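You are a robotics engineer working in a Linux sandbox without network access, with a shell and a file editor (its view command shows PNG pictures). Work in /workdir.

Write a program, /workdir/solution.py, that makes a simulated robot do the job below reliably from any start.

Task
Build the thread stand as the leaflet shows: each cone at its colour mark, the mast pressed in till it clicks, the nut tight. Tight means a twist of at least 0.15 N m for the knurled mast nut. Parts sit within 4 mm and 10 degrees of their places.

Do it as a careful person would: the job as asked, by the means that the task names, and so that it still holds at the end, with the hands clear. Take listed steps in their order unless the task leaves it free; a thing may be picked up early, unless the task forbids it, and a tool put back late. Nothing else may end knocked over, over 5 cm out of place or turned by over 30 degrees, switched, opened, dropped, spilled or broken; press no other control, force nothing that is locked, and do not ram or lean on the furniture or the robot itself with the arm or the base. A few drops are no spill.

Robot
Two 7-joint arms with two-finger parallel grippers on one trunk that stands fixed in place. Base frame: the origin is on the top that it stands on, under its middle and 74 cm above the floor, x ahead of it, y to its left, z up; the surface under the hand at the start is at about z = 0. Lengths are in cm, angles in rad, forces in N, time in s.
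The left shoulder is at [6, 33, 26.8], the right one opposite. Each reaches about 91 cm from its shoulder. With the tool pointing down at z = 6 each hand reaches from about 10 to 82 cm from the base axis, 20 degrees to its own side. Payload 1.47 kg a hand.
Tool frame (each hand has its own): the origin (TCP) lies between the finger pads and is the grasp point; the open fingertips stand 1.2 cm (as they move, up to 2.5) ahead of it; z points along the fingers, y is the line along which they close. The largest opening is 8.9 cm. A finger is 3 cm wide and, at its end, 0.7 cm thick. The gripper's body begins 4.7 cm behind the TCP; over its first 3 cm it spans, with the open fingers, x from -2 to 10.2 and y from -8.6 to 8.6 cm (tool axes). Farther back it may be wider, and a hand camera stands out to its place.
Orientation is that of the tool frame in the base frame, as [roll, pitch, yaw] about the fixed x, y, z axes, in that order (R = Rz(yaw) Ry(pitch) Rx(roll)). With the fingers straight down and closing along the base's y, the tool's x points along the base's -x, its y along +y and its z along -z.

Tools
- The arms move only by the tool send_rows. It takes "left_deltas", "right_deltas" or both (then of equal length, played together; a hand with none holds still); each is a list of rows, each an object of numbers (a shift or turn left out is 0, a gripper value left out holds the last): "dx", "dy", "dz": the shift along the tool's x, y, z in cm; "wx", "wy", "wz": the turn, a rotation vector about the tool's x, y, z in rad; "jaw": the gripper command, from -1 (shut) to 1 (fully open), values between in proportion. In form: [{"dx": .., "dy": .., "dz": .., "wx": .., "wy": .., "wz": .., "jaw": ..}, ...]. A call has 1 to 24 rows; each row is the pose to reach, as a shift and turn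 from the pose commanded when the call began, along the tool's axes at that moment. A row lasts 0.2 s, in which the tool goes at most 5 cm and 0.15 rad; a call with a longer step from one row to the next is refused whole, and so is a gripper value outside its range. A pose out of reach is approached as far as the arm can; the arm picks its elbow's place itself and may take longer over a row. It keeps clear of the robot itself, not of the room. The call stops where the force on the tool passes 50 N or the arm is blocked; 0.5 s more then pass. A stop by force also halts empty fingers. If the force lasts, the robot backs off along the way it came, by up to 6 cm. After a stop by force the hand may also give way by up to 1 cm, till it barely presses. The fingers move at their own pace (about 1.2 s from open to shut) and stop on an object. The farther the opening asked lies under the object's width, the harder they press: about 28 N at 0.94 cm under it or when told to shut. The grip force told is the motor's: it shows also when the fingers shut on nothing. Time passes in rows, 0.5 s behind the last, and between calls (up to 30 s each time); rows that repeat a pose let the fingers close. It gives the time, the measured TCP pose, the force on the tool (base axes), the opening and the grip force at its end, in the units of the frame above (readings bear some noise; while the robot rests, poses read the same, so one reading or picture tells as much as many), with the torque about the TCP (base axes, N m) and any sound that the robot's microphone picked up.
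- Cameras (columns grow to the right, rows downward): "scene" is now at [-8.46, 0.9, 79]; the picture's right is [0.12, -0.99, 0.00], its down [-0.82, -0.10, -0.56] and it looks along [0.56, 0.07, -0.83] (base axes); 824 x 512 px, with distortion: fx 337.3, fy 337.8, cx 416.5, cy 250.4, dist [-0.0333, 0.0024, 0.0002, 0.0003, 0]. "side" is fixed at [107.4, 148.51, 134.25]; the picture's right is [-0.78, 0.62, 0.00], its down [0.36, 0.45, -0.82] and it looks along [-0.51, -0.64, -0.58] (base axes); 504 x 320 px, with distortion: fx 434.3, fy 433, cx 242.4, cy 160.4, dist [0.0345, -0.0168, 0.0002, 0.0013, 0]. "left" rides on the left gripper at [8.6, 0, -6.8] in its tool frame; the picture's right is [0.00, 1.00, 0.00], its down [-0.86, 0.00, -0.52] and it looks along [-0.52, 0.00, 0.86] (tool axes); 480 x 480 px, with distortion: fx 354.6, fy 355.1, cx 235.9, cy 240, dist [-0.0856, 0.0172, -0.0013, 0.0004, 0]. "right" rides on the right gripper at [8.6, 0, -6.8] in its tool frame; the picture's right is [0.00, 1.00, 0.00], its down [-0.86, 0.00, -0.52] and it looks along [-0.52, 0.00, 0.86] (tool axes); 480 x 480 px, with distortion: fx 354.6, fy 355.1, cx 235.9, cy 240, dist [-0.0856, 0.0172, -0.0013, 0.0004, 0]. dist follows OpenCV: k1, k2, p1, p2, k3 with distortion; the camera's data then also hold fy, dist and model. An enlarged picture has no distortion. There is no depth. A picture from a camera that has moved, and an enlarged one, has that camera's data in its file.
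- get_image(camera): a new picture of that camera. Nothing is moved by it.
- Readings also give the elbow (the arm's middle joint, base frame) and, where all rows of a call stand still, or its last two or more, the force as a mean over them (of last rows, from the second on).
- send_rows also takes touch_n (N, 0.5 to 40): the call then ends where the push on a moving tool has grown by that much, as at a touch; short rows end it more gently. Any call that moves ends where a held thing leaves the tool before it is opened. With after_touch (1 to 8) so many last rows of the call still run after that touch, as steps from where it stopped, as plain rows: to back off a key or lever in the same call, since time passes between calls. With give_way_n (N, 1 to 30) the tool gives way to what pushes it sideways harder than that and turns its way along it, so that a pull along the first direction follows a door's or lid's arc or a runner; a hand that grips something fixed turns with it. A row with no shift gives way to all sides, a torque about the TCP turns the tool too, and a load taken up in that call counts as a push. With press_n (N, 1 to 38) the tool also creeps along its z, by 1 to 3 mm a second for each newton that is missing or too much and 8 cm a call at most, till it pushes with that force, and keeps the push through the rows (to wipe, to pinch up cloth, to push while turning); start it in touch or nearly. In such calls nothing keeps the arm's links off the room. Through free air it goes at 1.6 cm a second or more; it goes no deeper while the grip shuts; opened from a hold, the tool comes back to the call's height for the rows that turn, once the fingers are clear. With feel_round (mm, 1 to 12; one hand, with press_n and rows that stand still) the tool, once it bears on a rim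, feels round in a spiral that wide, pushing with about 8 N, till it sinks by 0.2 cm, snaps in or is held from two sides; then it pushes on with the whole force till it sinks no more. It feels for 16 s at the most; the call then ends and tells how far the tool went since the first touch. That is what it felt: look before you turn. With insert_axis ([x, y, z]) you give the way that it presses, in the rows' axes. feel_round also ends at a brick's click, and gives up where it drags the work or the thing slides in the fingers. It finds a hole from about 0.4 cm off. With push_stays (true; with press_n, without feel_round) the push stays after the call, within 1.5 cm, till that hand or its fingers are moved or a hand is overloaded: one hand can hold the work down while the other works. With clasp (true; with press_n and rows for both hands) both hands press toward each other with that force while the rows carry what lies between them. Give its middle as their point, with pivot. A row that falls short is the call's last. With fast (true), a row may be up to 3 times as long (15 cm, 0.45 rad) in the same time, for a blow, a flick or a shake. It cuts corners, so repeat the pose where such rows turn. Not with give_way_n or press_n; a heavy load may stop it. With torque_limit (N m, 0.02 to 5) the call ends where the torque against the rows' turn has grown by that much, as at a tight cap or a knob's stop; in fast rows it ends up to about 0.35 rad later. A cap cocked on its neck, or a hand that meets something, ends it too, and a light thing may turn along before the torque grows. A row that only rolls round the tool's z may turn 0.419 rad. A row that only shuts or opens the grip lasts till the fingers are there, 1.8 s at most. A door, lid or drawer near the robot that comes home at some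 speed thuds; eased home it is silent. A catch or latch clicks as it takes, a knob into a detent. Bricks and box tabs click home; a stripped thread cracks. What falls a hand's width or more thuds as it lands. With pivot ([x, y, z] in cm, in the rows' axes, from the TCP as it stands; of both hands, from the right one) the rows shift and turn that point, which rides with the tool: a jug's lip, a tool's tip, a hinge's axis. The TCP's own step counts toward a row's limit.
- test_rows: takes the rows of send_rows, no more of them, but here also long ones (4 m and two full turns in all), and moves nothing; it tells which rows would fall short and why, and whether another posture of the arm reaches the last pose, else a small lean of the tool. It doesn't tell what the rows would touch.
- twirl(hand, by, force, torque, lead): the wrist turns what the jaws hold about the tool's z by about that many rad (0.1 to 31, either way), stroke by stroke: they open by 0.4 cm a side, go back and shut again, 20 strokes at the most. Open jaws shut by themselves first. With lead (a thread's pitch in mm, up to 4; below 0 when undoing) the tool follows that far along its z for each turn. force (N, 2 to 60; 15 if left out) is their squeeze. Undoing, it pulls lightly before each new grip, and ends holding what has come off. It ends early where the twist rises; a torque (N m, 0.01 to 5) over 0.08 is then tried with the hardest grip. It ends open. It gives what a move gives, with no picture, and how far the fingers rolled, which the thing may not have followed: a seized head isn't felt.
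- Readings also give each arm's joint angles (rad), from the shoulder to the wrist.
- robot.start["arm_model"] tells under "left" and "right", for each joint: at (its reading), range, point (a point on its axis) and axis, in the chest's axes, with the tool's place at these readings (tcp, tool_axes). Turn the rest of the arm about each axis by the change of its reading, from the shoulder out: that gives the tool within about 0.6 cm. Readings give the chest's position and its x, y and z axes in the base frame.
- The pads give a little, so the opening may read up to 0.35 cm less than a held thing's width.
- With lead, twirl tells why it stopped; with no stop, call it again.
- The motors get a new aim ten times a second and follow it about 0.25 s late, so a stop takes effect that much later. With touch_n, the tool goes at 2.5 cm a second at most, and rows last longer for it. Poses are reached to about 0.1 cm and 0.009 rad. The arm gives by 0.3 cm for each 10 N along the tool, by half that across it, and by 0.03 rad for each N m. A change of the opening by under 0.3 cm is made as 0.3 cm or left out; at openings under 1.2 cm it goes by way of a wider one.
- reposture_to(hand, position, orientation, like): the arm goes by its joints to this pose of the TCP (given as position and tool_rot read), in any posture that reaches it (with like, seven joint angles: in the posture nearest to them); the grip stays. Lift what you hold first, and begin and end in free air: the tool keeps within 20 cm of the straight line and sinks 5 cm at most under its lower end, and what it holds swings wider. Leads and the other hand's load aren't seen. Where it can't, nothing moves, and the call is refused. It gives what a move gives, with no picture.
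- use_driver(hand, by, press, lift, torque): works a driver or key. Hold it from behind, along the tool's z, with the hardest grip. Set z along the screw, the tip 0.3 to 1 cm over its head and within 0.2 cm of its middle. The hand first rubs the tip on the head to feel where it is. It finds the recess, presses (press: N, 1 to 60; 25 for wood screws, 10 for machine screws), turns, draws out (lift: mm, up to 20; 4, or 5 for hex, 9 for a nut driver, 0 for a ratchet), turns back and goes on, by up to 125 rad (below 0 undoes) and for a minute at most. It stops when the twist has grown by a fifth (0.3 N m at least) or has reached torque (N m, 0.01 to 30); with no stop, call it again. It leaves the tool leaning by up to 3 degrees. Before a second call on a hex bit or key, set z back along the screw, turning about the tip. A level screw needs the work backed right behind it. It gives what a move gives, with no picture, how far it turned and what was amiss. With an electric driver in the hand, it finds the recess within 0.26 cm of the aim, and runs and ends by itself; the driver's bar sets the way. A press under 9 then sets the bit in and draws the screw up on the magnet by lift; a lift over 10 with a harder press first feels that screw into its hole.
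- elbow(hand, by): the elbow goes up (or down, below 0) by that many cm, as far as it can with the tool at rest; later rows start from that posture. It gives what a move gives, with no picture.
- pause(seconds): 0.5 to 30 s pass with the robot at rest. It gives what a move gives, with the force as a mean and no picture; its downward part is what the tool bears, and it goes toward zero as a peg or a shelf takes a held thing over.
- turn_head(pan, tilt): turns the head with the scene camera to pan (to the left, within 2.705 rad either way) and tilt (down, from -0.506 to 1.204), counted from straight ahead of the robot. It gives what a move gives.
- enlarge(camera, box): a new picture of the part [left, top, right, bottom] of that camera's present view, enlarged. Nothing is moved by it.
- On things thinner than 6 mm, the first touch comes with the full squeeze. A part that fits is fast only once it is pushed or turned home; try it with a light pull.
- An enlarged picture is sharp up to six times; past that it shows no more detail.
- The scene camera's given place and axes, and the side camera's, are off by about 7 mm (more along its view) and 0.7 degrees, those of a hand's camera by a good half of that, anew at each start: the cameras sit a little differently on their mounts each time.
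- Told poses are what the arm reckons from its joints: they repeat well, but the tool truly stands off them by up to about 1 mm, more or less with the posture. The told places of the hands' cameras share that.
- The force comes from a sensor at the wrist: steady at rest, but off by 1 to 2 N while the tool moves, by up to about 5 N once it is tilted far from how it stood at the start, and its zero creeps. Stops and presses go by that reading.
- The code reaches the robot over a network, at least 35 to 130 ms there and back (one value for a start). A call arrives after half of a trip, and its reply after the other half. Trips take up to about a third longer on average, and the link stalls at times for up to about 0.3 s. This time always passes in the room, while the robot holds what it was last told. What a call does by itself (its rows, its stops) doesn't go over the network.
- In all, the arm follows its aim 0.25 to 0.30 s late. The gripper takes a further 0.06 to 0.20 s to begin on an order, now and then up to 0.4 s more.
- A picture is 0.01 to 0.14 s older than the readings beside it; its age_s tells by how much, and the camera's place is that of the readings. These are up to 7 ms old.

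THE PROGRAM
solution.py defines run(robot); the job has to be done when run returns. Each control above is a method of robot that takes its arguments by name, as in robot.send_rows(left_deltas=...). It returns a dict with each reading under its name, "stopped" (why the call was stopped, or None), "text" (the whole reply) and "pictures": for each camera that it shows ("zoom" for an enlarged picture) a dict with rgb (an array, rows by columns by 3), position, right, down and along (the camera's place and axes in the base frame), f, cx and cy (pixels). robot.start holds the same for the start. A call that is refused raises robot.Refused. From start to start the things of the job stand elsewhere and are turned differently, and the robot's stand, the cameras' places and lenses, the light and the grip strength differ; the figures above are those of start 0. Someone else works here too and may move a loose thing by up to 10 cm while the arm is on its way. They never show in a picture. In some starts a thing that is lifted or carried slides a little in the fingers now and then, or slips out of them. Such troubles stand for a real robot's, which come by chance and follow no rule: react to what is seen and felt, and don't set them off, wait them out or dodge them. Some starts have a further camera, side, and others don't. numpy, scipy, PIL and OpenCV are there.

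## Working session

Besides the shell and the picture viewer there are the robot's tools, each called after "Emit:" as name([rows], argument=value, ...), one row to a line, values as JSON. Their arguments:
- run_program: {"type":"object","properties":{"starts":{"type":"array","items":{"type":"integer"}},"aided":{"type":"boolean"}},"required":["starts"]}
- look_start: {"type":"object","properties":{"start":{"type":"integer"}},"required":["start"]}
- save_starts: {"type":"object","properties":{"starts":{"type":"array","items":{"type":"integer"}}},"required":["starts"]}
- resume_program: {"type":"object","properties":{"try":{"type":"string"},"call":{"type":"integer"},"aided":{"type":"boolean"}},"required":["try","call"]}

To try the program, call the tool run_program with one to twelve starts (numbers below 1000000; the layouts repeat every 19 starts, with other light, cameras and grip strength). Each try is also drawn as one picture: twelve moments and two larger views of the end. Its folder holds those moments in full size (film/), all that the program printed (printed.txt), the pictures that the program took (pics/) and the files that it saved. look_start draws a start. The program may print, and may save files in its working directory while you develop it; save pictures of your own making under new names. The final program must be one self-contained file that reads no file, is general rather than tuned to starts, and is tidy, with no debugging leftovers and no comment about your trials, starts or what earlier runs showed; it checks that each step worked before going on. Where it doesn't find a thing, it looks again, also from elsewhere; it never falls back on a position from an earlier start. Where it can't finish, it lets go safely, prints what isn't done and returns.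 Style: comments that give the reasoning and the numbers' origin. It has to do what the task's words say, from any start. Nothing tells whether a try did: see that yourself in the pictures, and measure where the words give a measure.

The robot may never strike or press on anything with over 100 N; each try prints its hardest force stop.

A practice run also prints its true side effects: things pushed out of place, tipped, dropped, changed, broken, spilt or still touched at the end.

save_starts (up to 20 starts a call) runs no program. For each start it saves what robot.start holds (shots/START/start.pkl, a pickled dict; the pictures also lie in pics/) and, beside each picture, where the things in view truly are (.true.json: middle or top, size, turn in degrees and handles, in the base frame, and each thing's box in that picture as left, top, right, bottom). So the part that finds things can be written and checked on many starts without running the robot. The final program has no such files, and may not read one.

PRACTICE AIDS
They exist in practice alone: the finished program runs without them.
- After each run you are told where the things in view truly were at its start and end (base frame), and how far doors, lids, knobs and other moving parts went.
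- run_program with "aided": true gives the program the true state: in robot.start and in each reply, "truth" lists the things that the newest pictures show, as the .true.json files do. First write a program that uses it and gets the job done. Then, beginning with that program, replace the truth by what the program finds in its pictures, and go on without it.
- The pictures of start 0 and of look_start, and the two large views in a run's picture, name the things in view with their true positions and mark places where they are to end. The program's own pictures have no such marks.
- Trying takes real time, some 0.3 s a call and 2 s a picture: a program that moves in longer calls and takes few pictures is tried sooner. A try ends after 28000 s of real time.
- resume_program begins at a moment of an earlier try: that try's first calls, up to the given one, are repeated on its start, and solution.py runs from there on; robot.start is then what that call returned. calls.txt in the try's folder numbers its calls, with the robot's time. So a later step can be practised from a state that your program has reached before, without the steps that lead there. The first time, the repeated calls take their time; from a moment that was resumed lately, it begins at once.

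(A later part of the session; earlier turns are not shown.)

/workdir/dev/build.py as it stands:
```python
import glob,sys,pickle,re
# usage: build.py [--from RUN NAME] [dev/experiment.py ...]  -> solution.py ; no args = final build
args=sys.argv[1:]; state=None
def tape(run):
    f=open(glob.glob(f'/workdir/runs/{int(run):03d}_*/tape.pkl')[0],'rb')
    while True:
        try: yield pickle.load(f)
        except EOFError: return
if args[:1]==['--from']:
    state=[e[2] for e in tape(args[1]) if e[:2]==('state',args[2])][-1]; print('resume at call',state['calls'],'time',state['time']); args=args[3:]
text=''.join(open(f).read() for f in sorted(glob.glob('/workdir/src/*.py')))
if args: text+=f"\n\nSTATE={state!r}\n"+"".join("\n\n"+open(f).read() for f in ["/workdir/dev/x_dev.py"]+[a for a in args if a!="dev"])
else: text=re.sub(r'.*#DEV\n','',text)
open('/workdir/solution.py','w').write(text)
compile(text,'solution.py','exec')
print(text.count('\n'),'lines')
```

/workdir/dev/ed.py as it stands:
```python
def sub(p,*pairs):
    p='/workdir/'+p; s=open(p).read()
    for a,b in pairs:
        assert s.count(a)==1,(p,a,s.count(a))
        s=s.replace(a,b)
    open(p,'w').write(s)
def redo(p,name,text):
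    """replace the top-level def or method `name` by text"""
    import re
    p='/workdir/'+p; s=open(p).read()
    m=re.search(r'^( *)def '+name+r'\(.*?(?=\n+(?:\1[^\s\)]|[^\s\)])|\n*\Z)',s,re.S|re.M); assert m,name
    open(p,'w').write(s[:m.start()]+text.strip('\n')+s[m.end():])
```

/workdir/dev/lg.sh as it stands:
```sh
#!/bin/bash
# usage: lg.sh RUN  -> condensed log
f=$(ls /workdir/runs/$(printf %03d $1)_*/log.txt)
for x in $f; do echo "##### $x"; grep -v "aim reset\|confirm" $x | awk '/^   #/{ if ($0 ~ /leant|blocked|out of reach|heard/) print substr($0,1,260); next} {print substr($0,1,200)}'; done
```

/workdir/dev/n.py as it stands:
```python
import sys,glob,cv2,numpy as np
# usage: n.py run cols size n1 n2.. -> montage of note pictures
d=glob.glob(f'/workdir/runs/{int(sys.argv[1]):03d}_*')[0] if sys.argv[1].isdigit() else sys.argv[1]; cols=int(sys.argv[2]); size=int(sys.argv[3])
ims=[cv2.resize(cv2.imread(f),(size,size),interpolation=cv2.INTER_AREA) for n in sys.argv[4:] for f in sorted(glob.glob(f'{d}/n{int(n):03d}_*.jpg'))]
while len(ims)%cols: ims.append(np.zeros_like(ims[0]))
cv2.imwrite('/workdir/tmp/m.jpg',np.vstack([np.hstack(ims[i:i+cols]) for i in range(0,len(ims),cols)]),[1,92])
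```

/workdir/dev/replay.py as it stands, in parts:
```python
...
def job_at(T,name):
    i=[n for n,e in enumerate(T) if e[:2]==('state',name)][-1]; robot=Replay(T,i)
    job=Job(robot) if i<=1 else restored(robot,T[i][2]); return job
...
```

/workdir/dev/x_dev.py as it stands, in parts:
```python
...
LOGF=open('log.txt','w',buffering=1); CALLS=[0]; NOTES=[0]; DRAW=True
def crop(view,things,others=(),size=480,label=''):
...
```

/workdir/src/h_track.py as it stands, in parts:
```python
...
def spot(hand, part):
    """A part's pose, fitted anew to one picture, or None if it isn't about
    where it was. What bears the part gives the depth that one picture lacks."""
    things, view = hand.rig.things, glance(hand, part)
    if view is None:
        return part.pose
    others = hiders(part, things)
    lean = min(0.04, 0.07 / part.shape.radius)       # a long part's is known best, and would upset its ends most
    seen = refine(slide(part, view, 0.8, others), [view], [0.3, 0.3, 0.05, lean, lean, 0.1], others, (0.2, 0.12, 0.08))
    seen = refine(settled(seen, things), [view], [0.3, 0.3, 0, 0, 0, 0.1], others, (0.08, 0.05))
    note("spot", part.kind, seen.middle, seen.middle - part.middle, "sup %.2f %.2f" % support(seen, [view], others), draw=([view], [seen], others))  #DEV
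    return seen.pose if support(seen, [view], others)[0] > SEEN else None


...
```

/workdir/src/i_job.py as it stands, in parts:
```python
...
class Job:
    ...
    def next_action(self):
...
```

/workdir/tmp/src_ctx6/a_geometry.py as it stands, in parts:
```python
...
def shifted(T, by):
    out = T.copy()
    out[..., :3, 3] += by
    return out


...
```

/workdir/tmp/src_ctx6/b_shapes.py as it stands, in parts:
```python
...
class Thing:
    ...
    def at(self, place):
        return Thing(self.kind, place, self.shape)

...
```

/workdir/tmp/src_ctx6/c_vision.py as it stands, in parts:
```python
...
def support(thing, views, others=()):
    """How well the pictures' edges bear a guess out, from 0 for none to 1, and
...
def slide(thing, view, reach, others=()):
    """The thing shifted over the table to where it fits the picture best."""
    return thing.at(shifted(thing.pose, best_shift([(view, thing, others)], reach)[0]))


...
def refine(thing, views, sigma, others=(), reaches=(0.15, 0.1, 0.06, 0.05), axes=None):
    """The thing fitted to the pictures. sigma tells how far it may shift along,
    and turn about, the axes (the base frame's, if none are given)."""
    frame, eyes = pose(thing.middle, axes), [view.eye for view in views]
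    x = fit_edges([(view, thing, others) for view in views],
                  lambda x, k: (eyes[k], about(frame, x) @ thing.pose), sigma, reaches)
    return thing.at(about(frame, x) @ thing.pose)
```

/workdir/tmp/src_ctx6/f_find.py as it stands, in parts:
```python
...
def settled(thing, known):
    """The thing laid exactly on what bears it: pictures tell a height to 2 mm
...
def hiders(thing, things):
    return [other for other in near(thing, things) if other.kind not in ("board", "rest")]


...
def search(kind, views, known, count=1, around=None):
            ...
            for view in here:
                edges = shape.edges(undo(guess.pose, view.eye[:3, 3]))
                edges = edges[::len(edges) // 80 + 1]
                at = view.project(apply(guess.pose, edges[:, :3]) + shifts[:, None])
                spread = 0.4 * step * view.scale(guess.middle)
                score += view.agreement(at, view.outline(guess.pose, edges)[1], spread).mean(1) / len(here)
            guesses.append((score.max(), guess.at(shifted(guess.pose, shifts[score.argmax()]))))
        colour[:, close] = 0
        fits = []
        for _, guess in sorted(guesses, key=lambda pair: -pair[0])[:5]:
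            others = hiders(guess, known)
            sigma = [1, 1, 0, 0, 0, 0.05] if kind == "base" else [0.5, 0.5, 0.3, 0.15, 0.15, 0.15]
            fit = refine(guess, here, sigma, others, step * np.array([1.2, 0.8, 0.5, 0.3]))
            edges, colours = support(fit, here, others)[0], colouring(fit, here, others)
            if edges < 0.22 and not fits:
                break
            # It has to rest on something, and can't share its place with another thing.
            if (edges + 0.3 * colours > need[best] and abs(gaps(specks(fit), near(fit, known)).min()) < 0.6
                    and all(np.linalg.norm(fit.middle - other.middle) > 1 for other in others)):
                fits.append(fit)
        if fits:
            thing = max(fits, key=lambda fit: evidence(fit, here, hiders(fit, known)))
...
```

```bash
cd /workdir && OMP_NUM_THREADS=1 timeout 500 python3 dev/replay.py 19 1f1 2f1 3f1 4f1 17f1 2>&1 | grep -v "^   #\|aim reset" | cut -c1-260
```

```text
== 1f1
plan pin [ 39.11 -38.     5.7 ] right cost 0.5 direct [0.   0.   8.39 0.   3.14 0.  ]
spot pin [ 39.11 -38.01   5.7 ] [ 0.   -0.01  0.  ] sup 0.66 0.84 [n1]
grip 1.0 for 1.0 off [-0.42  0.22 -0.26]
  slide 0.63 0.62 [-0.58  0.1   0.32  0.   -0.    0.  ]
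gauge pin load [-0.15  0.06 -0.    0.12  0.18  0.  ] base [ 0.26 -0.23  0.07] -0.01 play [0. 0.] scene [ 0.05  0.36 -0.54] sup [0.62 0.62 0.92 0.22 0.59 0.57 0.97 0.46] [n2]
  slide 0.52 0.53 [ 0.6  -0.12 -0.25 -0.35  0.   -0.  ]
gauge pin load [ 0.04 -0.06 -0.15 -0.4  -0.27 -0.  ] base [-0.29  0.29 -0.12] 0.01 play [0. 0.] scene [ 0.71  0.04 -1.08] sup [0.71 0.64 0.93 0.2  0.32 0.54 0.98 0.32] [n3]
   miss mm [0.29 0.94] [-0.71 -0.46]
   lowered to 1.81 for 0.80 [ 0.2 -0.1  0. ]
   lowered to 1.29 for 0.80 [-1.2 -2.2  0.6]
height pin [ 0.01  0.01 -0.  ] sup 0.78 0.82 [n4]
== 2f1
plan pin [ 39.04 -31.6    5.7 ] right cost 0.7 direct [0.   0.   8.94 0.   3.14 0.  ]
spot pin [ 39.08 -31.61   5.7 ] [ 0.04 -0.01  0.  ] sup 0.69 0.85 [n5]
grip 1.0 for 1.0 off [-0.13 -0.23  0.24]
  slide 0.68 0.71 [ 0.02 -0.13 -0.18  0.13  0.   -0.  ]
gauge pin load [-0.52 -0.22  0.    0.22 -0.1   0.  ] base [ 0.02 -0.07 -0.16] 0.00 play [0. 0.] scene [0.26 0.15 0.11] sup [0.71 0.65 0.95 0.36 0.67 0.62 0.97 0.58] [n6]
  slide 0.69 0.70 [ 0.8  -0.1  -0.65 -0.   -0.    0.  ]
gauge pin load [ 0.12 -0.06 -0.23 -0.04 -0.    0.  ] base [-0.31  0.06 -0.52] 0.04 play [0. 0.] scene [ 0.87  0.15 -0.17] sup [0.77 0.65 0.94 0.3  0.62 0.61 0.95 0.38] [n7]
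   miss mm [ 0.08 -0.05] [ 0.08 -0.05]
   lowered to 0.81 for 0.80 [ 0.2 -0.1  0.5]
height pin [-0.02  0.01 -0.02] sup 0.82 0.82 [n8]
== 3f1
plan pin [ 39.   -25.19   5.7 ] right cost 0.5 direct [0.   0.   8.39 0.   3.14 0.  ]
spot pin [ 39.04 -25.21   5.7 ] [ 0.04 -0.02  0.  ] sup 0.67 0.85 [n9]
grip 1.0 for 1.0 off [-0.14 -0.31 -0.06]
  slide 0.62 0.63 [ 0.02  0.1  -0.38  0.   -0.    0.  ]
gauge pin load [ 0.03  0.04 -0.26  0.1   0.69 -0.  ] base [ 0.46 -0.13  0.29] -0.00 play [0. 0.] scene [ 0.07  0.16 -0.48] sup [0.71 0.63 0.94 0.47 0.48 0.61 0.97 0.51] [n10]
  slide 0.58 0.59 [ 1.9   0.1  -2.15  0.   -2.29 -0.  ]
gauge pin load [-0.22  0.09 -0.1  -0.07  0.03  0.  ] base [-0.43  0.15  0.07] -0.02 play [0. 0.] scene [ 0.45 -0.01 -0.07] sup [0.64 0.63 0.91 0.24 0.56 0.58 0.95 0.53] [n11]
   miss mm [0.25 0.18] [0.25 0.18]
   lowered to 0.80 for 0.80 [ 0.  -0.4  0.6]
height pin [0.06 0.03 0.02] sup 0.80 0.82 [n12]
== 4f1
plan pin [ 38.95 -18.8    5.7 ] right cost 0.4 direct [0.   0.   8.39 0.   3.14 0.  ]
spot pin [ 39.   -18.82   5.7 ] [ 0.05 -0.02  0.  ] sup 0.65 0.84 [n13]
grip 1.0 for 1.0 off [ 0.11 -0.09 -0.06]
  slide 0.66 0.67 [ 0.02  0.   -0.08  0.    0.    0.  ]
gauge pin load [-0.18 -0.09 -0.29  0.   -0.15  0.  ] base [0.32 0.13 0.11] 0.03 play [0. 0.] scene [ 0.32 -0.12 -0.3 ] sup [0.72 0.61 0.93 0.3  0.55 0.61 0.98 0.24] [n14]
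  slide 0.67 0.67 [ 0.02  0.   -0.18  0.   -0.    0.  ]
gauge pin load [-0.11 -0.01 -0.12  0.02  0.    0.  ] base [ 0.01 -0.15  0.24] 0.00 play [0. 0.] scene [ 0.53  0.01 -0.67] sup [0.78 0.64 0.94 0.22 0.49 0.58 0.97 0.4 ] [n15]
   miss mm [0.12 0.04] [0.12 0.04]
   lowered to 0.80 for 0.80 [0.  0.2 0.4]
height pin [0.01 0.   0.  ] sup 0.80 0.82 [n16]
== 17f1
plan mast [55.91 32.72  3.02] left cost 2.1 direct [ 0.    1.38 13.88  1.76 -1.76  0.73]
spot mast [56.07 33.38  2.9 ] [ 0.16  0.67 -0.12] sup 0.78 0.41 [n17]
(end of tape)
```

```bash
cd /workdir && cat > tmp/t1.py <<'E'
import sys
sys.argv=['x']
src=open('/workdir/dev/replay.py').read().split("if __name__")[0]
exec(src)
T=list(tape(19)); LOGF=sys.stdout
job=job_at(T,'17f1'); rig=job.rig
m=[t for t in rig.things if t.kind=='mast'][0]
print(m.middle, m.pose)
_g=glance
def glance(hand,thing):
    global V
    V=_g(hand,thing); return V
try: job.next_action()()
except End: pass
except Trouble as t: print(t)
job=job_at(T,'17f1'); rig=job.rig
m=[t for t in rig.things if t.kind=='mast'][0]
others=hiders(m,rig.things)
s=settled(m,rig.things)
print('settled',s.middle,s.axis)
for d in np.arange(-1,1.01,0.1):
    t=s.at(shifted(s.pose,d*s.axis))
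    r=refine(t,[V],[0.3,0.3,0,0,0,0.1],others,(0.08,0.05))
    print('%.1f'%d,'%.3f %.2f'%support(t,[V],others), r.middle, '%.3f'%support(r,[V],others)[0])
cv2.imwrite('/workdir/tmp/m.jpg',crop(V,[s],others,size=700))
E
OMP_NUM_THREADS=1 python3 tmp/t1.py 2>&1 | grep -v "^   #\|aim reset"
```

```text
[55.91 32.72  3.02] [[-0.99 -0.05  0.16 54.38]
 [ 0.16  0.02  0.99 23.47]
 [-0.05  1.   -0.01  3.14]
 [ 0.    0.    0.    1.  ]]
plan mast [55.91 32.72  3.02] left cost 2.1 direct [ 0.    1.38 13.88  1.76 -1.76  0.73]
spot mast [56.07 33.38  2.9 ] [ 0.16  0.67 -0.12] sup 0.78 0.41 [n1]
settled [55.91 32.72  2.9 ] [0.16 0.99 0.  ]
-1.0 0.575 0.50 [55.82 31.82  2.9 ] 0.725
-0.9 0.636 0.45 [55.82 31.83  2.9 ] 0.738
-0.8 0.656 0.44 [55.82 31.83  2.9 ] 0.739
-0.7 0.658 0.44 [55.83 31.9   2.9 ] 0.763
-0.6 0.644 0.44 [55.86 32.09  2.9 ] 0.758
-0.5 0.629 0.44 [55.9  32.29  2.9 ] 0.712
-0.4 0.624 0.44 [55.91 32.38  2.9 ] 0.722
-0.3 0.624 0.42 [55.91 32.39  2.9 ] 0.723
-0.2 0.681 0.43 [55.95 32.64  2.9 ] 0.875
-0.1 0.752 0.43 [55.99 32.85  2.9 ] 0.900
-0.0 0.791 0.43 [55.99 32.85  2.9 ] 0.900
0.1 0.813 0.43 [55.99 32.85  2.9 ] 0.900
0.2 0.819 0.42 [55.99 32.85  2.9 ] 0.900
0.3 0.817 0.42 [55.99 32.85  2.9 ] 0.900
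0.4 0.816 0.42 [55.99 32.85  2.9 ] 0.900
0.5 0.785 0.42 [56.04 33.2   2.9 ] 0.873
0.6 0.736 0.42 [56.06 33.3   2.9 ] 0.812
0.7 0.715 0.42 [56.07 33.4   2.9 ] 0.774
0.8 0.702 0.41 [56.09 33.5   2.9 ] 0.765
0.9 0.699 0.40 [56.11 33.6   2.9 ] 0.776
1.0 0.709 0.40 [56.12 33.69  2.9 ] 0.785
```

View /workdir/tmp/m.jpg

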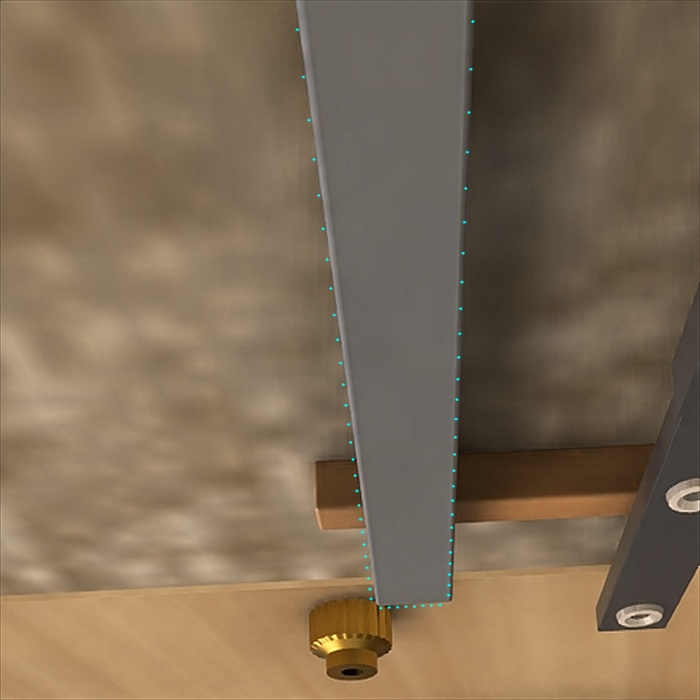

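```bash
cd /workdir && python3 - <<'E'
exec(open('dev/ed.py').read())
sub('src/h_track.py',
("""    seen = refine(slide(part, view, 0.8, others), [view], [0.3, 0.3, 0.05, lean, lean, 0.1], others, (0.2, 0.12, 0.08))
    seen = refine(settled(seen, things), [view], [0.3, 0.3, 0, 0, 0, 0.1], others, (0.08, 0.05))
""","""    fits = []
    for guess in (part, slide(part, view, 0.8, others)):
        rough = refine(guess, [view], [0.3, 0.3, 0.05, lean, lean, 0.1], others, (0.2, 0.12, 0.08))
        fits.append(refine(settled(rough, things), [view], [0.3, 0.3, 0, 0, 0, 0.1], others, (0.08, 0.05)))
    seen = max(fits, key=lambda fit: support(fit, [view], others)[0])
"""))
E
OMP_NUM_THREADS=1 timeout 500 python3 dev/replay.py 19 17f1 2>&1 | grep -v "^   #\|aim reset" | cut -c1-260; python3 dev/build.py dev
```

```text
== 17f1
plan mast [55.91 32.72  3.02] left cost 2.1 direct [ 0.    1.38 13.88  1.76 -1.76  0.73]
spot mast [55.99 32.85  2.9 ] [ 0.07  0.14 -0.12] sup 0.90 0.43 [n1]
(end of tape)
2250 lines
```

Emit:
run_program(starts=[37])

```text
start 37: the program ran to its end; ended at 1460 s after 721 calls; force stops 0; side effects: none; picture: runs/021_start37/film.png
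truly, at the start (base frame, cm): thread stand base middle [52.5, -16.8, 1.8], turned 89.0 degrees; spool pin middle [37.5, -57.6, 5.7], turned 90.0 degrees; white cone saucer middle [50.3, -55.6, 1.8], turned 13.0 degrees; black cone holder middle [45.0, -47.4, 2.9], turned -79.0 degrees; red thread cone middle [36.9, 18.8, 5.3], turned 87.0 degrees; spool pin middle [37.5, -51.2, 5.7], turned 90.0 degrees; white cone saucer middle [62.5, -47.2, 1.8], turned 150.0 degrees; black cone holder middle [46.8, -32.2, 1.1], turned -161.0 degrees; yellow thread cone middle [36.3, 5.6, 5.3], turned 87.0 degrees; spool pin middle [37.5, -44.8, 5.7], turned 90.0 degrees; white cone saucer middle [58.4, -37.2, 1.8], turned 171.0 degrees; black cone holder middle [57.1, -56.8, 2.9], turned -22.0 degrees; teal thread cone middle [40.0, 26.5, 5.3], turned 175.0 degrees; spool pin middle [37.5, -38.4, 5.7], turned 90.0 degrees; white cone saucer middle [45.2, -41.8, 1.8], turned 8.0 degrees; black cone holder middle [30.1, -44.8, 1.1], turned 93.0 degrees
truly, at the end (base frame, cm): thread stand base middle [52.5, -16.8, 1.8], turned 89.0 degrees; spool pin middle [51.8, -27.8, 5.3], turned 119.0 degrees; white cone saucer middle [51.9, -21.5, 2.7], turned -1.0 degrees; black cone holder middle [51.8, -27.8, 4.1], turned -65.0 degrees; red thread cone middle [51.8, -27.7, 6.5], turned 41.0 degrees; spool pin middle [51.9, -21.5, 5.3], turned 133.0 degrees; white cone saucer middle [52.3, -5.8, 2.7], turned 134.0 degrees; black cone holder middle [52.3, -5.8, 4.1], turned -3.0 degrees; yellow thread cone middle [51.9, -21.4, 6.5], turned 41.0 degrees; spool pin middle [52.1, -12.1, 5.3], turned 119.0 degrees; white cone saucer middle [51.8, -27.8, 2.7], turned 171.0 degrees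; black cone holder middle [51.9, -21.4, 4.1], turned 7.0 degrees; teal thread cone middle [52.2, -12.1, 6.5], turned 129.0 degrees; spool pin middle [52.2, -5.8, 5.3], turned 136.0 degrees; white cone saucer middle [52.1, -12.0, 2.7], turned 67.0 degrees; black cone holder middle [52.1, -12.0, 4.1], turned -11.0 degrees
Trouble: the part had to be set down for a new grasp.
Trouble: the holder isn't seen at its place.
Trouble: the red cone is no longer where it was.
The thread stand is built.
```

```bash
cd /workdir && dev/lg.sh 21 | grep -v "slide\|miss mm" | cut -c1-190
```

```text
##### /workdir/runs/021_start37/log.txt
== checkpoint 0l1 call 0 t 0.0 cpu 1 real 0
calibrated left 5 [-1.29  3.76  2.64  1.03  4.85  3.99] [ 52.53 -16.8    1.9 ] (0.9535885852884654, 1.0) [0.97, 0.92, 0.95, 0.93, 0.92] [n1]
calibrated right 5 [ 4.93  0.98  3.64  3.05 -3.93 -0.29] [ 52.43 -16.8    1.9 ] (0.9163815990959985, 1.0) [0.94, 0.91, 0.95, 0.94, 0.89] [n2]
survey scene [-4.54  1.47 -0.26  1.61 -7.67 -4.1 ] missing Counter() [n3]
== checkpoint 1f1 call 67 t 105.4 cpu 44 real 149
plan pin [ 37.43 -57.58   5.7 ] right cost 0.7 direct [0.7  0.   9.19 0.   3.14 0.  ]
spot pin [ 37.46 -57.6    5.7 ] [ 0.03 -0.02  0.  ] sup 0.69 0.85 [n4]
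grip 0.99 for 1.0 off [-0.07 -0.78 -0.06]
gauge pin load [ 0.23  0.17 -0.43  0.11 -0.22  0.01] base [ 0.29  0.31 -0.04] -0.10 play [0. 0.] scene [ 1.19 -0.57 -0.57] sup [0.81 0.68 0.93 0.53 0.72 0.62 0.95 0.66] [n5]
gauge pin load [-0.11  0.02  0.13 -0.04 -0.14  0.  ] base [-0.16 -0.26 -0.  ] -0.04 play [0. 0.] scene [ 0.41 -0.3  -0.18] sup [0.79 0.71 0.94 0.26 0.46 0.61 0.95 0.67] [n6]
   lowered to 0.81 for 0.81 [0.  0.  0.5]
height pin [ 0.04 -0.01 -0.07] sup 0.79 0.83 [n7]
== checkpoint 2f1 call 93 t 178.8 cpu 48 real 227
plan pin [ 37.43 -51.17   5.7 ] right cost 0.5 direct [0.   0.   8.39 0.   3.14 0.  ]
spot pin [ 37.46 -51.19   5.7 ] [ 0.03 -0.02  0.  ] sup 0.71 0.84 [n8]
grip 0.99 for 1.0 off [-0.61 -0.1  -0.56]
gauge pin load [-0.12  0.2  -0.1   0.1  -0.51  0.11] base [ 0.01  0.23 -0.43] 0.04 play [0. 0.] scene [ 0.96 -0.33  0.18] sup [0.87 0.64 0.94 0.53 0.71 0.62 0.95 0.78] [n9]
gauge pin load [ 0.09  0.08 -0.21 -0.08  0.05 -0.  ] base [ 0.1   0.04 -0.19] 0.01 play [0. 0.] scene [ 0.96 -0.41 -0.07] sup [0.78 0.64 0.94 0.35 0.46 0.61 0.95 0.77] [n10]
   lowered to 0.85 for 0.80 [0.1 0.2 0.7]
height pin [-0.06  0.01  0.13] sup 0.80 0.85 [n11]
== checkpoint 3f1 call 120 t 221.8 cpu 51 real 290
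plan pin [ 37.43 -44.78   5.7 ] right cost 0.5 direct [0.   0.   8.39 0.   3.14 0.  ]
spot pin [ 37.46 -44.79   5.7 ] [ 0.02 -0.01  0.  ] sup 0.65 0.84 [n12]
grip 0.99 for 1.0 off [-0.35  0.17 -0.46]
gauge pin load [ 0.11 -0.03 -0.46 -0.17  0.54  0.  ] base [-0.33  0.13 -0.21] 0.02 play [0. 0.] scene [0.57 0.14 0.43] sup [0.83 0.64 0.95 0.58 0.68 0.61 0.95 0.83] [n13]
gauge pin load [ 0.1  -0.14 -0.46  0.24 -0.41 -0.  ] base [ 0.11 -0.03  0.05] -0.01 play [0. 0.] scene [ 0.02 -0.    0.7 ] sup [0.75 0.62 0.96 0.37 0.53 0.6  0.94 0.82] [n14]
   lowered to 0.80 for 0.80 [-0.1  0.2  0.4]
height pin [ 0.01  0.01 -0.04] sup 0.80 0.82 [n15]
== checkpoint 4f1 call 147 t 261.9 cpu 54 real 342
plan pin [ 37.44 -38.37   5.7 ] right cost 0.5 direct [0.   0.   8.39 0.   3.14 0.  ]
spot pin [ 37.44 -38.38   5.7 ] [ 0.01 -0.01  0.  ] sup 0.68 0.84 [n16]
grip 0.99 for 1.0 off [-0.42 -0.06  0.44]
gauge pin load [ 0.17 -0.01 -0.49  0.07 -0.64  0.  ] base [-0.12 -0.13 -0.05] 0.05 play [0. 0.] scene [0.31 0.18 0.32] sup [0.86 0.63 0.92 0.21 0.68 0.61 0.94 0.71] [n17]
gauge pin load [-0.07 -0.    0.21 -0.    0.17 -0.  ] base [-0.06 -0.11 -0.28] -0.01 play [0. 0.] scene [0.25 0.18 0.75] sup [0.77 0.63 0.97 0.14 0.45 0.6  0.94 0.67] [n18]
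   lowered to 0.84 for 0.79 [-0.2  0.3  0.5]
height pin [-0.01 -0.03 -0.03] sup 0.78 0.82 [n19]
== checkpoint 5f1 call 175 t 303.8 cpu 56 real 396
plan saucer [ 58.29 -37.21   1.8 ] right cost 2.2 direct [0.   0.   2.43 0.   3.14 0.  ]
spot saucer [ 58.32 -37.21   1.8 ] [ 0.03 -0.    0.  ] sup 0.91 1.00 [n20]
grip 5.15 for 5.2 off [-0.32 -0.07 -0.37]
gauge saucer load [ 0.6   0.02 -0.36 -0.47  0.17 -0.  ] base [ 0.35 -0.04 -0.37] -0.06 play [-0.01 -0.02] scene [ 1.   -0.39 -0.33] sup [0.77 0.95 0.95 0.25 0.75 0.74 0.68 0.83 0.94 0.54 0.6
   lowered to 3.16 for 3.41 [ 0.3 -0.3  0.1]
height saucer [-0.   -0.01 -0.01] sup 0.88 0.64 [n22]
== checkpoint 6f1 call 199 t 350.1 cpu 61 real 457
plan saucer [ 50.22 -55.57   1.8 ] right cost 2.5 direct [0.   0.   2.43 0.   3.14 0.  ]
spot saucer [ 50.24 -55.57   1.8 ] [0.03 0.   0.  ] sup 0.91 1.00 [n23]
grip 5.21 for 5.2 off [ 0.18 -0.36  0.33]
gauge saucer load [ 0.59 -0.08 -0.53 -0.12 -0.06  0.  ] base [-0.02  0.1  -0.51] 0.02 play [ 0.02 -0.28] scene [ 0.98 -0.38  0.2 ] sup [0.77 0.96 0.93 0.35 0.77 0.75 0.73 0.67 0.94 0.62 0.63
   lowered to 3.14 for 3.40 [0.3 0.2 0.2]
height saucer [-0.03 -0.04 -0.01] sup 0.89 0.64 [n25]
== checkpoint 7f1 call 224 t 396.6 cpu 65 real 518
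plan saucer [ 45.1 -41.8   1.8] right cost 2.4 direct [0.8  0.   2.62 0.   3.14 0.  ]
spot saucer [ 45.12 -41.8    1.8 ] [0.02 0.   0.  ] sup 0.91 1.00 [n26]
grip 5.15 for 5.2 off [-0.43  0.02  0.13]
gauge saucer load [ 0.29  0.04 -0.19 -0.09 -0.17  0.  ] base [-0.35  0.14 -0.56] -0.00 play [0.18 0.15] scene [0.16 0.25 1.27] sup [0.76 0.98 0.93 0.3  0.76 0.62 0.68 0.72 0.94 0.68 0.6  0.8
   lowered to 3.21 for 3.40 [-0.9  0.5  2.7]
height saucer [-0.01  0.03 -0.02] sup 0.89 0.63 [n28]
== checkpoint 8f1 call 247 t 438.1 cpu 69 real 564
plan saucer [ 62.39 -47.19   1.8 ] right cost 2.6 direct [0.   0.   2.43 0.   3.14 0.  ]
spot saucer [ 62.42 -47.18   1.8 ] [0.03 0.01 0.  ] sup 0.93 1.00 [n29]
grip 5.21 for 5.2 off [ 0.24  0.25 -0.17]
gauge saucer load [ 0.53  0.15  0.26 -0.1  -0.18 -0.  ] base [ 0.19 -0.01 -0.77] 0.06 play [ 0.01 -0.32] scene [0.62 0.05 0.93] sup [0.72 0.97 0.96 0.13 0.79 0.73 0.66 0.67 0.94 0.59 0.57 0.
   lowered to 3.15 for 3.39 [0.5 0.6 0.1]
height saucer [ 0.05 -0.06 -0.01] sup 0.89 0.65 [n31]
== checkpoint 9f1 call 272 t 486.1 cpu 73 real 618
plan holder [ 44.91 -47.38   2.9 ] right cost 0.8 direct [-0.7   0.    3.6   0.    3.14  0.  ]
spot holder [ 44.93 -47.4    2.9 ] [ 0.02 -0.02 -0.  ] sup 0.94 1.00 [n32]
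grip 2.2 for 2.12 off [0.21 0.2  0.13]
gauge holder load [ 0.25  0.16 -0.12  0.07  0.01  0.  ] base [ 0.27 -0.03 -0.4 ] -0.07 play [-0.05 -0.01] scene [ 1.35 -0.49 -0.35] sup [0.86 0.78 0.93 0.13 0.66 0.81 0.88 0.77 0.94 0.44 0.6
   lowered to 2.92 for 3.18 [0.5 0.3 0.1]
height holder [-0.06 -0.02 -0.01] sup 0.85 0.58 [n34]
== checkpoint 10f1 call 296 t 527.0 cpu 76 real 664
plan holder [ 57.   -56.77   2.9 ] right cost 0.9 direct [0.8  0.   3.84 0.   3.14 0.  ]
spot holder [ 57.04 -56.75   2.9 ] [0.04 0.02 0.  ] sup 0.93 1.00 [n35]
grip 2.2 for 2.08 off [-0.09  0.1  -0.18]
gauge holder load [ 0.28 -0.19 -0.33 -0.26 -0.06 -0.01] base [ 0.06  0.07 -0.62] 0.02 play [-0.06 -0.29] scene [ 1.08 -0.53  0.38] sup [0.88 0.86 0.89 0.25 0.61 0.8  0.89 0.65 0.94 0.51 0.53
   lowered to 2.46 for 2.77 [0.6 0.5 1.2]
height holder [-0.04  0.01  0.01] sup 0.86 0.53 [n37]
== checkpoint 11f1 call 321 t 572.8 cpu 79 real 709
plan holder [ 30.   -44.77   1.05] right cost 5.3 direct [ 2.09  0.    3.06 -0.   -1.83 -0.  ]
spot holder [ 30.04 -44.77   1.04] [ 0.04 -0.   -0.01] sup 0.86 1.00 [n38]
grip 2.23 for 2.04 off [ 0.12 -0.07 -0.2 ]
   REFUSED reposture_to it found no way there; nothing moved
   REFUSED reposture_to it found no way there; nothing moved
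!! TROUBLE the part had to be set down for a new grasp 
== checkpoint 11r1 call 342 t 619.0 cpu 87 real 760
follow stand 0.89 [-0.03 -0.05 -0.    0.   -0.   -0.  ] [n39]
restock {} hints [] traces []
== checkpoint 11f2 call 347 t 622.3 cpu 90 real 768
plan holder [ 39.  -11.5   1.7] right cost 0.8 direct [0.   0.   3.65 0.   3.14 0.  ]
spot holder [ 39.05 -11.57   1.7 ] [ 0.05 -0.07 -0.  ] sup 0.95 1.00 [n40]
grip 2.2 for 2.12 off [-0.16 -0.28  0.23]
gauge holder load [ 0.27 -0.03 -0.14 -0.1  -0.11 -0.  ] base [ 0.16  0.55 -0.35] 0.01 play [0.28 0.13] scene [ 0.3  -0.19  0.88] sup [0.88 0.78 0.98 0.14 0.65 0.81 0.89 0.69 0.94 0.61 0.58 0
   lowered to 2.47 for 2.77 [ 0.7  0.2 -0.2]
height holder [0.07 0.01 0.2 ] sup 0.88 0.84 [n42]
== checkpoint 12f1 call 371 t 670.3 cpu 94 real 814
plan holder [ 46.75 -32.18   1.06] right cost 2.3 detour [0.6  2.39 1.7  1.57 0.   0.  ]
spot holder [ 46.88 -32.17   1.07] [0.13 0.01 0.01] sup 0.73 1.00 [n43]
grip 3.41 for 3.4 off [ 0.04 -0.07 -0.27]
plan holder [ 39.   -11.5    1.02] left cost 3.6 direct [ 2.09  0.    2.26 -0.   -1.83 -0.  ]
spot holder [ 39.16 -11.49   1.04] [0.16 0.01 0.02] sup 0.90 1.00 [n44]
grip 2.36 for 2.24 off [ 0.08  0.23 -0.02]
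gauge holder load [ 0.81  0.23 -0.97  0.5   0.88  0.5 ] base [ 0.1  -1.11  0.14] 0.10 play [-0.09 -0.33] scene [-0.63 -0.22  0.3 ] sup [0.89 0.76 0.82 0.17 0.66 0.67 0.85 0.8  0.93 0.55 0.6 
   lowered to 3.46 for 3.66 [-2.4  2.   1.7]
height holder [0.01 0.08 0.62] sup 0.90 0.82 [n46]
!! TROUBLE the holder isn't seen at its place 
== checkpoint 12r1 call 419 t 779.0 cpu 118 real 948
follow stand 0.90 [-0.03  0.06 -0.    0.   -0.   -0.  ] [n47]
restock {} hints [] traces []
== checkpoint 12f2 call 425 t 785.2 cpu 123 real 960
plan holder [52.27 -5.76  4.68] right cost 1.1 direct [0.   0.   3.87 0.   3.14 0.  ]
spot holder [52.35 -5.81  4.69] [ 0.08 -0.05  0.  ] sup 0.89 0.84 [n48]
grip 2.08 for 2.08 off [ 0.13  0.24 -0.13]
gauge holder load [-2.19  0.13  6.05  0.27  0.96 -0.  ] base [-0.    0.39 -0.68] 0.09 play [-0.07 -0.01] scene [0.39 0.02 0.99] sup [0.89 0.81 0.97 0.04 0.62 0.74 0.91 0.73 0.94 0.54 0.59 0.
   lowered to 2.50 for 2.76 [0.4 0.6 0. ]
height holder [ 0.04 -0.02  0.24] sup 0.89 0.84 [n50]
== checkpoint 13f1 call 449 t 835.5 cpu 132 real 1018
plan red [36.89 18.79  5.3 ] right cost 0.4 direct [0.   0.   6.21 0.   3.14 0.  ]
spot red [36.82 18.75  5.3 ] [-0.07 -0.03  0.  ] sup 0.85 1.00 [n51]
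grip 2.67 for 3.72 off [-0.39  0.06 -0.24]
!! TROUBLE the red cone is no longer where it was 
== checkpoint 13r1 call 457 t 848.9 cpu 133 real 1030
follow stand 0.89 [-0.   -0.04  0.    0.   -0.   -0.  ] [n52]
restock {'red': 1} hints [array([37.74, 12.47,  5.21])] traces [array([36.82, 18.75,  5.3 ])]
  looked round [37.74 12.47  5.21] still missing {} [n53]
== checkpoint 13f2 call 474 t 875.5 cpu 141 real 1061
plan red [37.59 12.42  5.3 ] right cost 0.5 direct [0.   0.   6.21 0.   3.14 0.  ]
spot red [37.49 12.38  5.3 ] [-0.1  -0.03  0.  ] sup 0.86 1.00 [n54]
grip 3.75 for 3.72 off [ 0.13 -0.34 -0.14]
gauge red load [ 0.16 -0.16  0.16 -0.02 -0.02  0.  ] base [ 0.53  0.65 -0.35] 0.00 play [ 0.01 -0.35] scene [ 1.53 -0.79 -0.51] sup [0.77 0.96 0.9  0.37 0.71 0.19 0.81 0.88 0.94 0.39 0.74 0.
   lowered to 2.41 for 2.38 [0.7 0.2 0.6]
height red [ 0.01 -0.01 -0.03] sup 0.79 0.86 [n56]
== checkpoint 14f1 call 500 t 924.2 cpu 145 real 1118
plan yellow [36.29  5.57  5.3 ] right cost 0.4 direct [0.   0.   6.21 0.   3.14 0.  ]
spot yellow [36.21  5.55  5.3 ] [-0.08 -0.02 -0.  ] sup 0.85 1.00 [n57]
grip 3.75 for 3.72 off [ 1.04 -0.02 -0.64]
gauge yellow load [0.21 0.04 0.26 0.24 0.12 0.  ] base [-0.35 -0.07 -0.46] -0.01 play [ 0.16 -0.21] scene [ 0.99 -0.34  0.12] sup [0.81 0.94 0.88 0.36 0.64 0.18 0.82 0.9  0.93 0.44 0.67 0.57
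   lowered to 2.44 for 2.37 [0.6 0.3 0.6]
height yellow [-0.    0.03 -0.06] sup 0.83 0.90 [n59]
== checkpoint 15f1 call 523 t 964.6 cpu 150 real 1168
plan teal [40.02 26.46  5.3 ] left cost 0.5 direct [0.   0.   6.21 0.   3.14 0.  ]
spot teal [40.02 26.46  5.3 ] [-0.01  0.    0.  ] sup 0.89 1.00 [n60]
grip 3.72 for 3.72 off [ 0.45  0.7  -0.04]
gauge teal load [-0.05  0.05 -0.17 -0.   -0.13 -0.  ] base [ 0.09 -0.59 -0.67] 0.06 play [0.23 0.07] scene [-0.32 -0.25  1.31] sup [0.83 0.95 0.98 0.22 0.73 0.15 0.81 0.88 0.92 0.51 0.56 0.4
   lowered to 2.48 for 2.37 [-0.2 -0.8  0. ]
height teal [-0.02 -0.01 -0.08] sup 0.82 0.89 [n62]
== checkpoint 16f1 call 547 t 1010.5 cpu 154 real 1224
plan pink [42.71 15.11  5.3 ] left cost 0.5 direct [0.   0.   6.21 0.   3.14 0.  ]
spot pink [42.72 15.15  5.3 ] [0.01 0.04 0.  ] sup 0.84 1.00 [n63]
grip 3.75 for 3.72 off [ 0.21  0.33 -0.14]
gauge pink load [-0.31 -0.11 -0.18 -0.08  0.13 -0.11] base [-0.07 -0.07 -0.78] 0.04 play [ 0.11 -0.06] scene [-0.32 -0.24  1.6 ] sup [0.79 0.95 0.92 0.05 0.86 0.14 0.79 0.89 0.94 0.46 0.57 0
   lowered to 2.48 for 2.36 [-0.2 -0.6  0.1]
height pink [-0.02 -0.03 -0.06] sup 0.83 0.89 [n65]
== checkpoint 17f1 call 570 t 1053.6 cpu 159 real 1282
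plan mast [52.73 15.08  2.9 ] left cost 1.9 direct [ 0.    1.38 13.88  1.76 -1.76  0.73]
spot mast [52.71 15.14  2.9 ] [-0.01  0.06  0.  ] sup 0.92 0.40 [n66]
grip 1.8 for 1.8 off [ 0.62 -0.06  0.11]
gauge mast load [-0.28 -0.11  0.47  0.24  0.22  0.07] base [ 0.21 -0.2  -1.05] -0.11 play [0. 0.] scene [-0.11 -0.42  1.22] sup [0.73 1.   0.78 0.04 0.57 0.22 0.93 0.44] [n67]
gauge mast load [-0.14 -0.09  0.11 -0.08 -0.1  -0.02] base [0.19 0.13 0.75] 0.05 play [0. 0.] scene [ 0.13 -0.62 -0.96] sup [0.75 1.   0.93 0.04 0.38 0.16 0.87 0.4 ] [n68]
   lowered to 0.80 for 0.80 [ 0. -1. -2.]
height mast [ 0.01 -0.06  0.17] sup 0.77 1.00 [n69]
== checkpoint 18p1 call 600 t 1101.1 cpu 163 real 1368
spot mast [ 51.97 -16.78  10.16] [-0.04 -0.06 -0.01] sup 0.72 0.89 [n70]
grip 1.8 for 1.8 off [-0.21 -1.64  0.2 ]
   #624 1129.6s r send_ 1 [-0.04  0.01  0.12]  p [ 52.18 -16.79  14.87] F [-6.8 -1.2 23.8] w 1.8 24.3  heard: snap
pressed [-7.1 -2.3 23.4] 'snap' True
== checkpoint 18f1 call 628 t 1136.7 cpu 164 real 1481
plan guide [58.41 14.5   2.9 ] left cost 1.4 direct [ 0.43  0.    1.94 -0.   -2.88 -0.  ]
spot guide [58.45 14.53  2.9 ] [0.04 0.03 0.  ] sup 0.86 1.00 [n71]
grip 2.2 for 2.2 off [ 0.43 -0.08 -0.2 ]
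gauge guide load [ 0.54 -0.06 -0.02  0.83 -0.21  0.2 ] base [-0.35 -0.35 -0.65] 0.06 play [-0.1  -0.23] scene [-0.24 -0.32  0.92] sup [0.87 0.54 0.91 0.34 0.69 0.53 0.93 0.66 0.92 0.38 0.86 
   lowered to 17.44 for 17.30 [-1.5  0.1 -0.2]
height guide [ 0.   -0.02  0.09] sup 0.81 0.87 [n73]
== checkpoint 19f1 call 655 t 1184.0 cpu 168 real 1566
plan nut [42.91 -1.83  1.  ] left cost 5.8 detour [-1.44  0.   -0.76  0.    1.05  0.  ]
spot nut [42.88 -1.83  1.  ] [-0.03  0.   -0.  ] sup 0.69 1.00 [n74]
grip 2.51 for 2.56 off [0.11 0.15 0.04]
plan nut [39.   -1.    1.28] left cost 2.6 direct [ 1.83  0.    2.04 -0.   -2.36 -0.  ]
spot nut [38.99 -0.92  1.28] [-0.01  0.08  0.  ] sup 0.57 0.43 [n75]
grip 2.51 for 2.56 off [ 0.31 -0.07 -0.11]
gauge nut load [ 1.   -0.34 -0.58  0.19 -2.38  0.04] base [-0.04  0.06 -0.38] -0.03 play [-0.19 -0.18] scene [ 0.02 -0.28  0.23] sup [0.62 0.94 0.98 0.06 0.78 0.04 0.73 0.49 0.93 0.36 0.76 0
   lowered to 18.92 for 18.90 [-2.1  1.5 -0.8]
height nut [-0.01 -0.01  0.18] sup 0.67 0.82 [n77]
== checkpoint 20t1 call 699 t 1269.6 cpu 181 real 1702
spot nut [ 51.99 -16.8   19.89] [-0.04 -0.05 -0.01] sup 0.65 1.00 [n78]
grip 2.6 for 2.56 off [ 0.01  0.11 -0.02]
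height nut [-0.   -0.06  0.02] sup 0.64 1.00 [n79]
nut rolled 36.199 True 0.016632250343260324
== checkpoint end call 719 t 1460.1 cpu 182 real 2282
```

View /workdir/runs/021_start37/film.png

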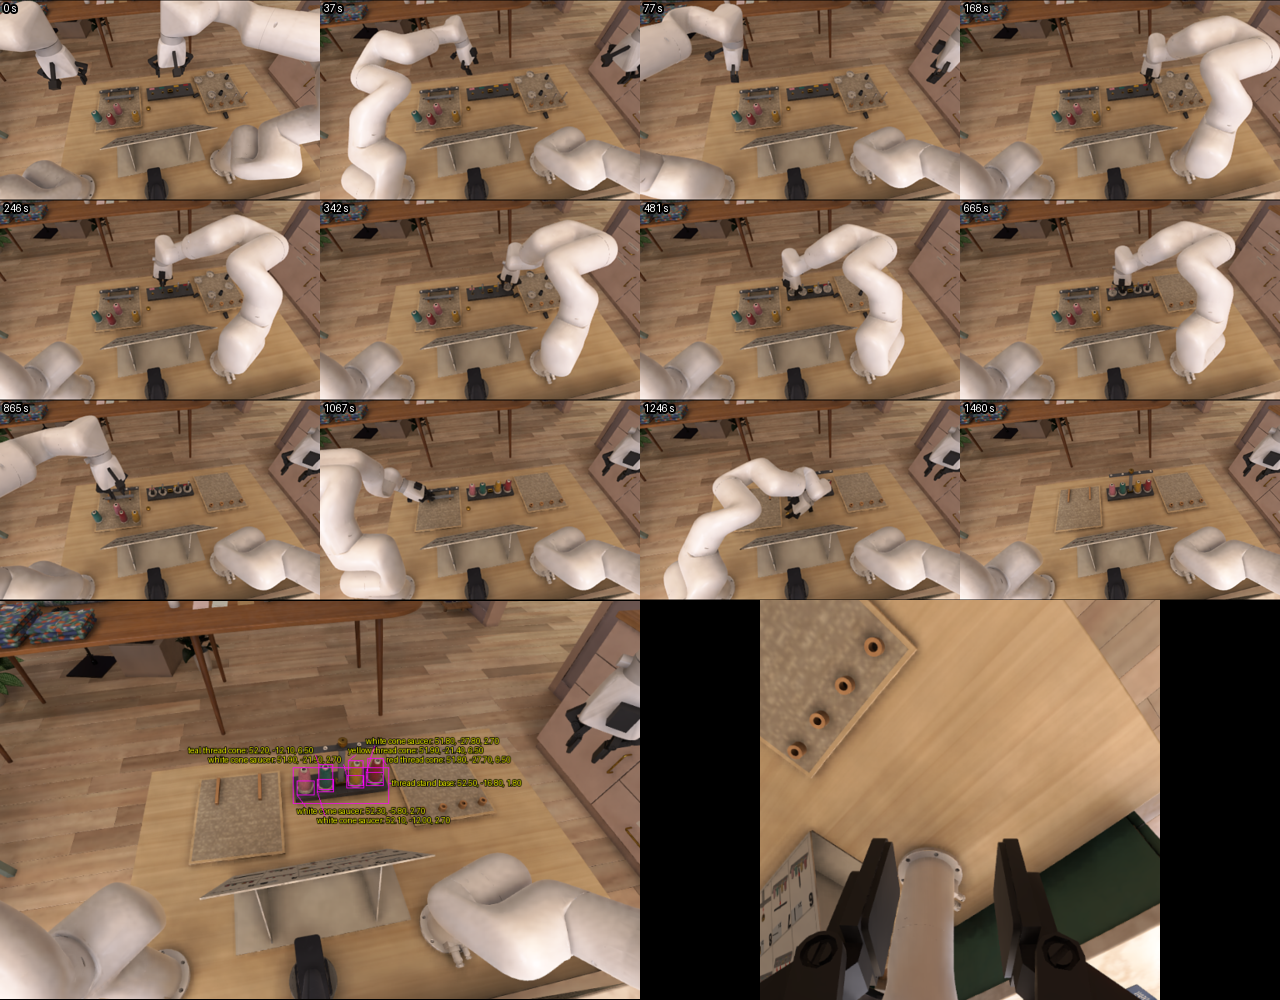

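```bash
cd /workdir && python3 dev/n.py 21 4 400 34 37 42 46 48 50 77 79
```

```text
(no output)
```

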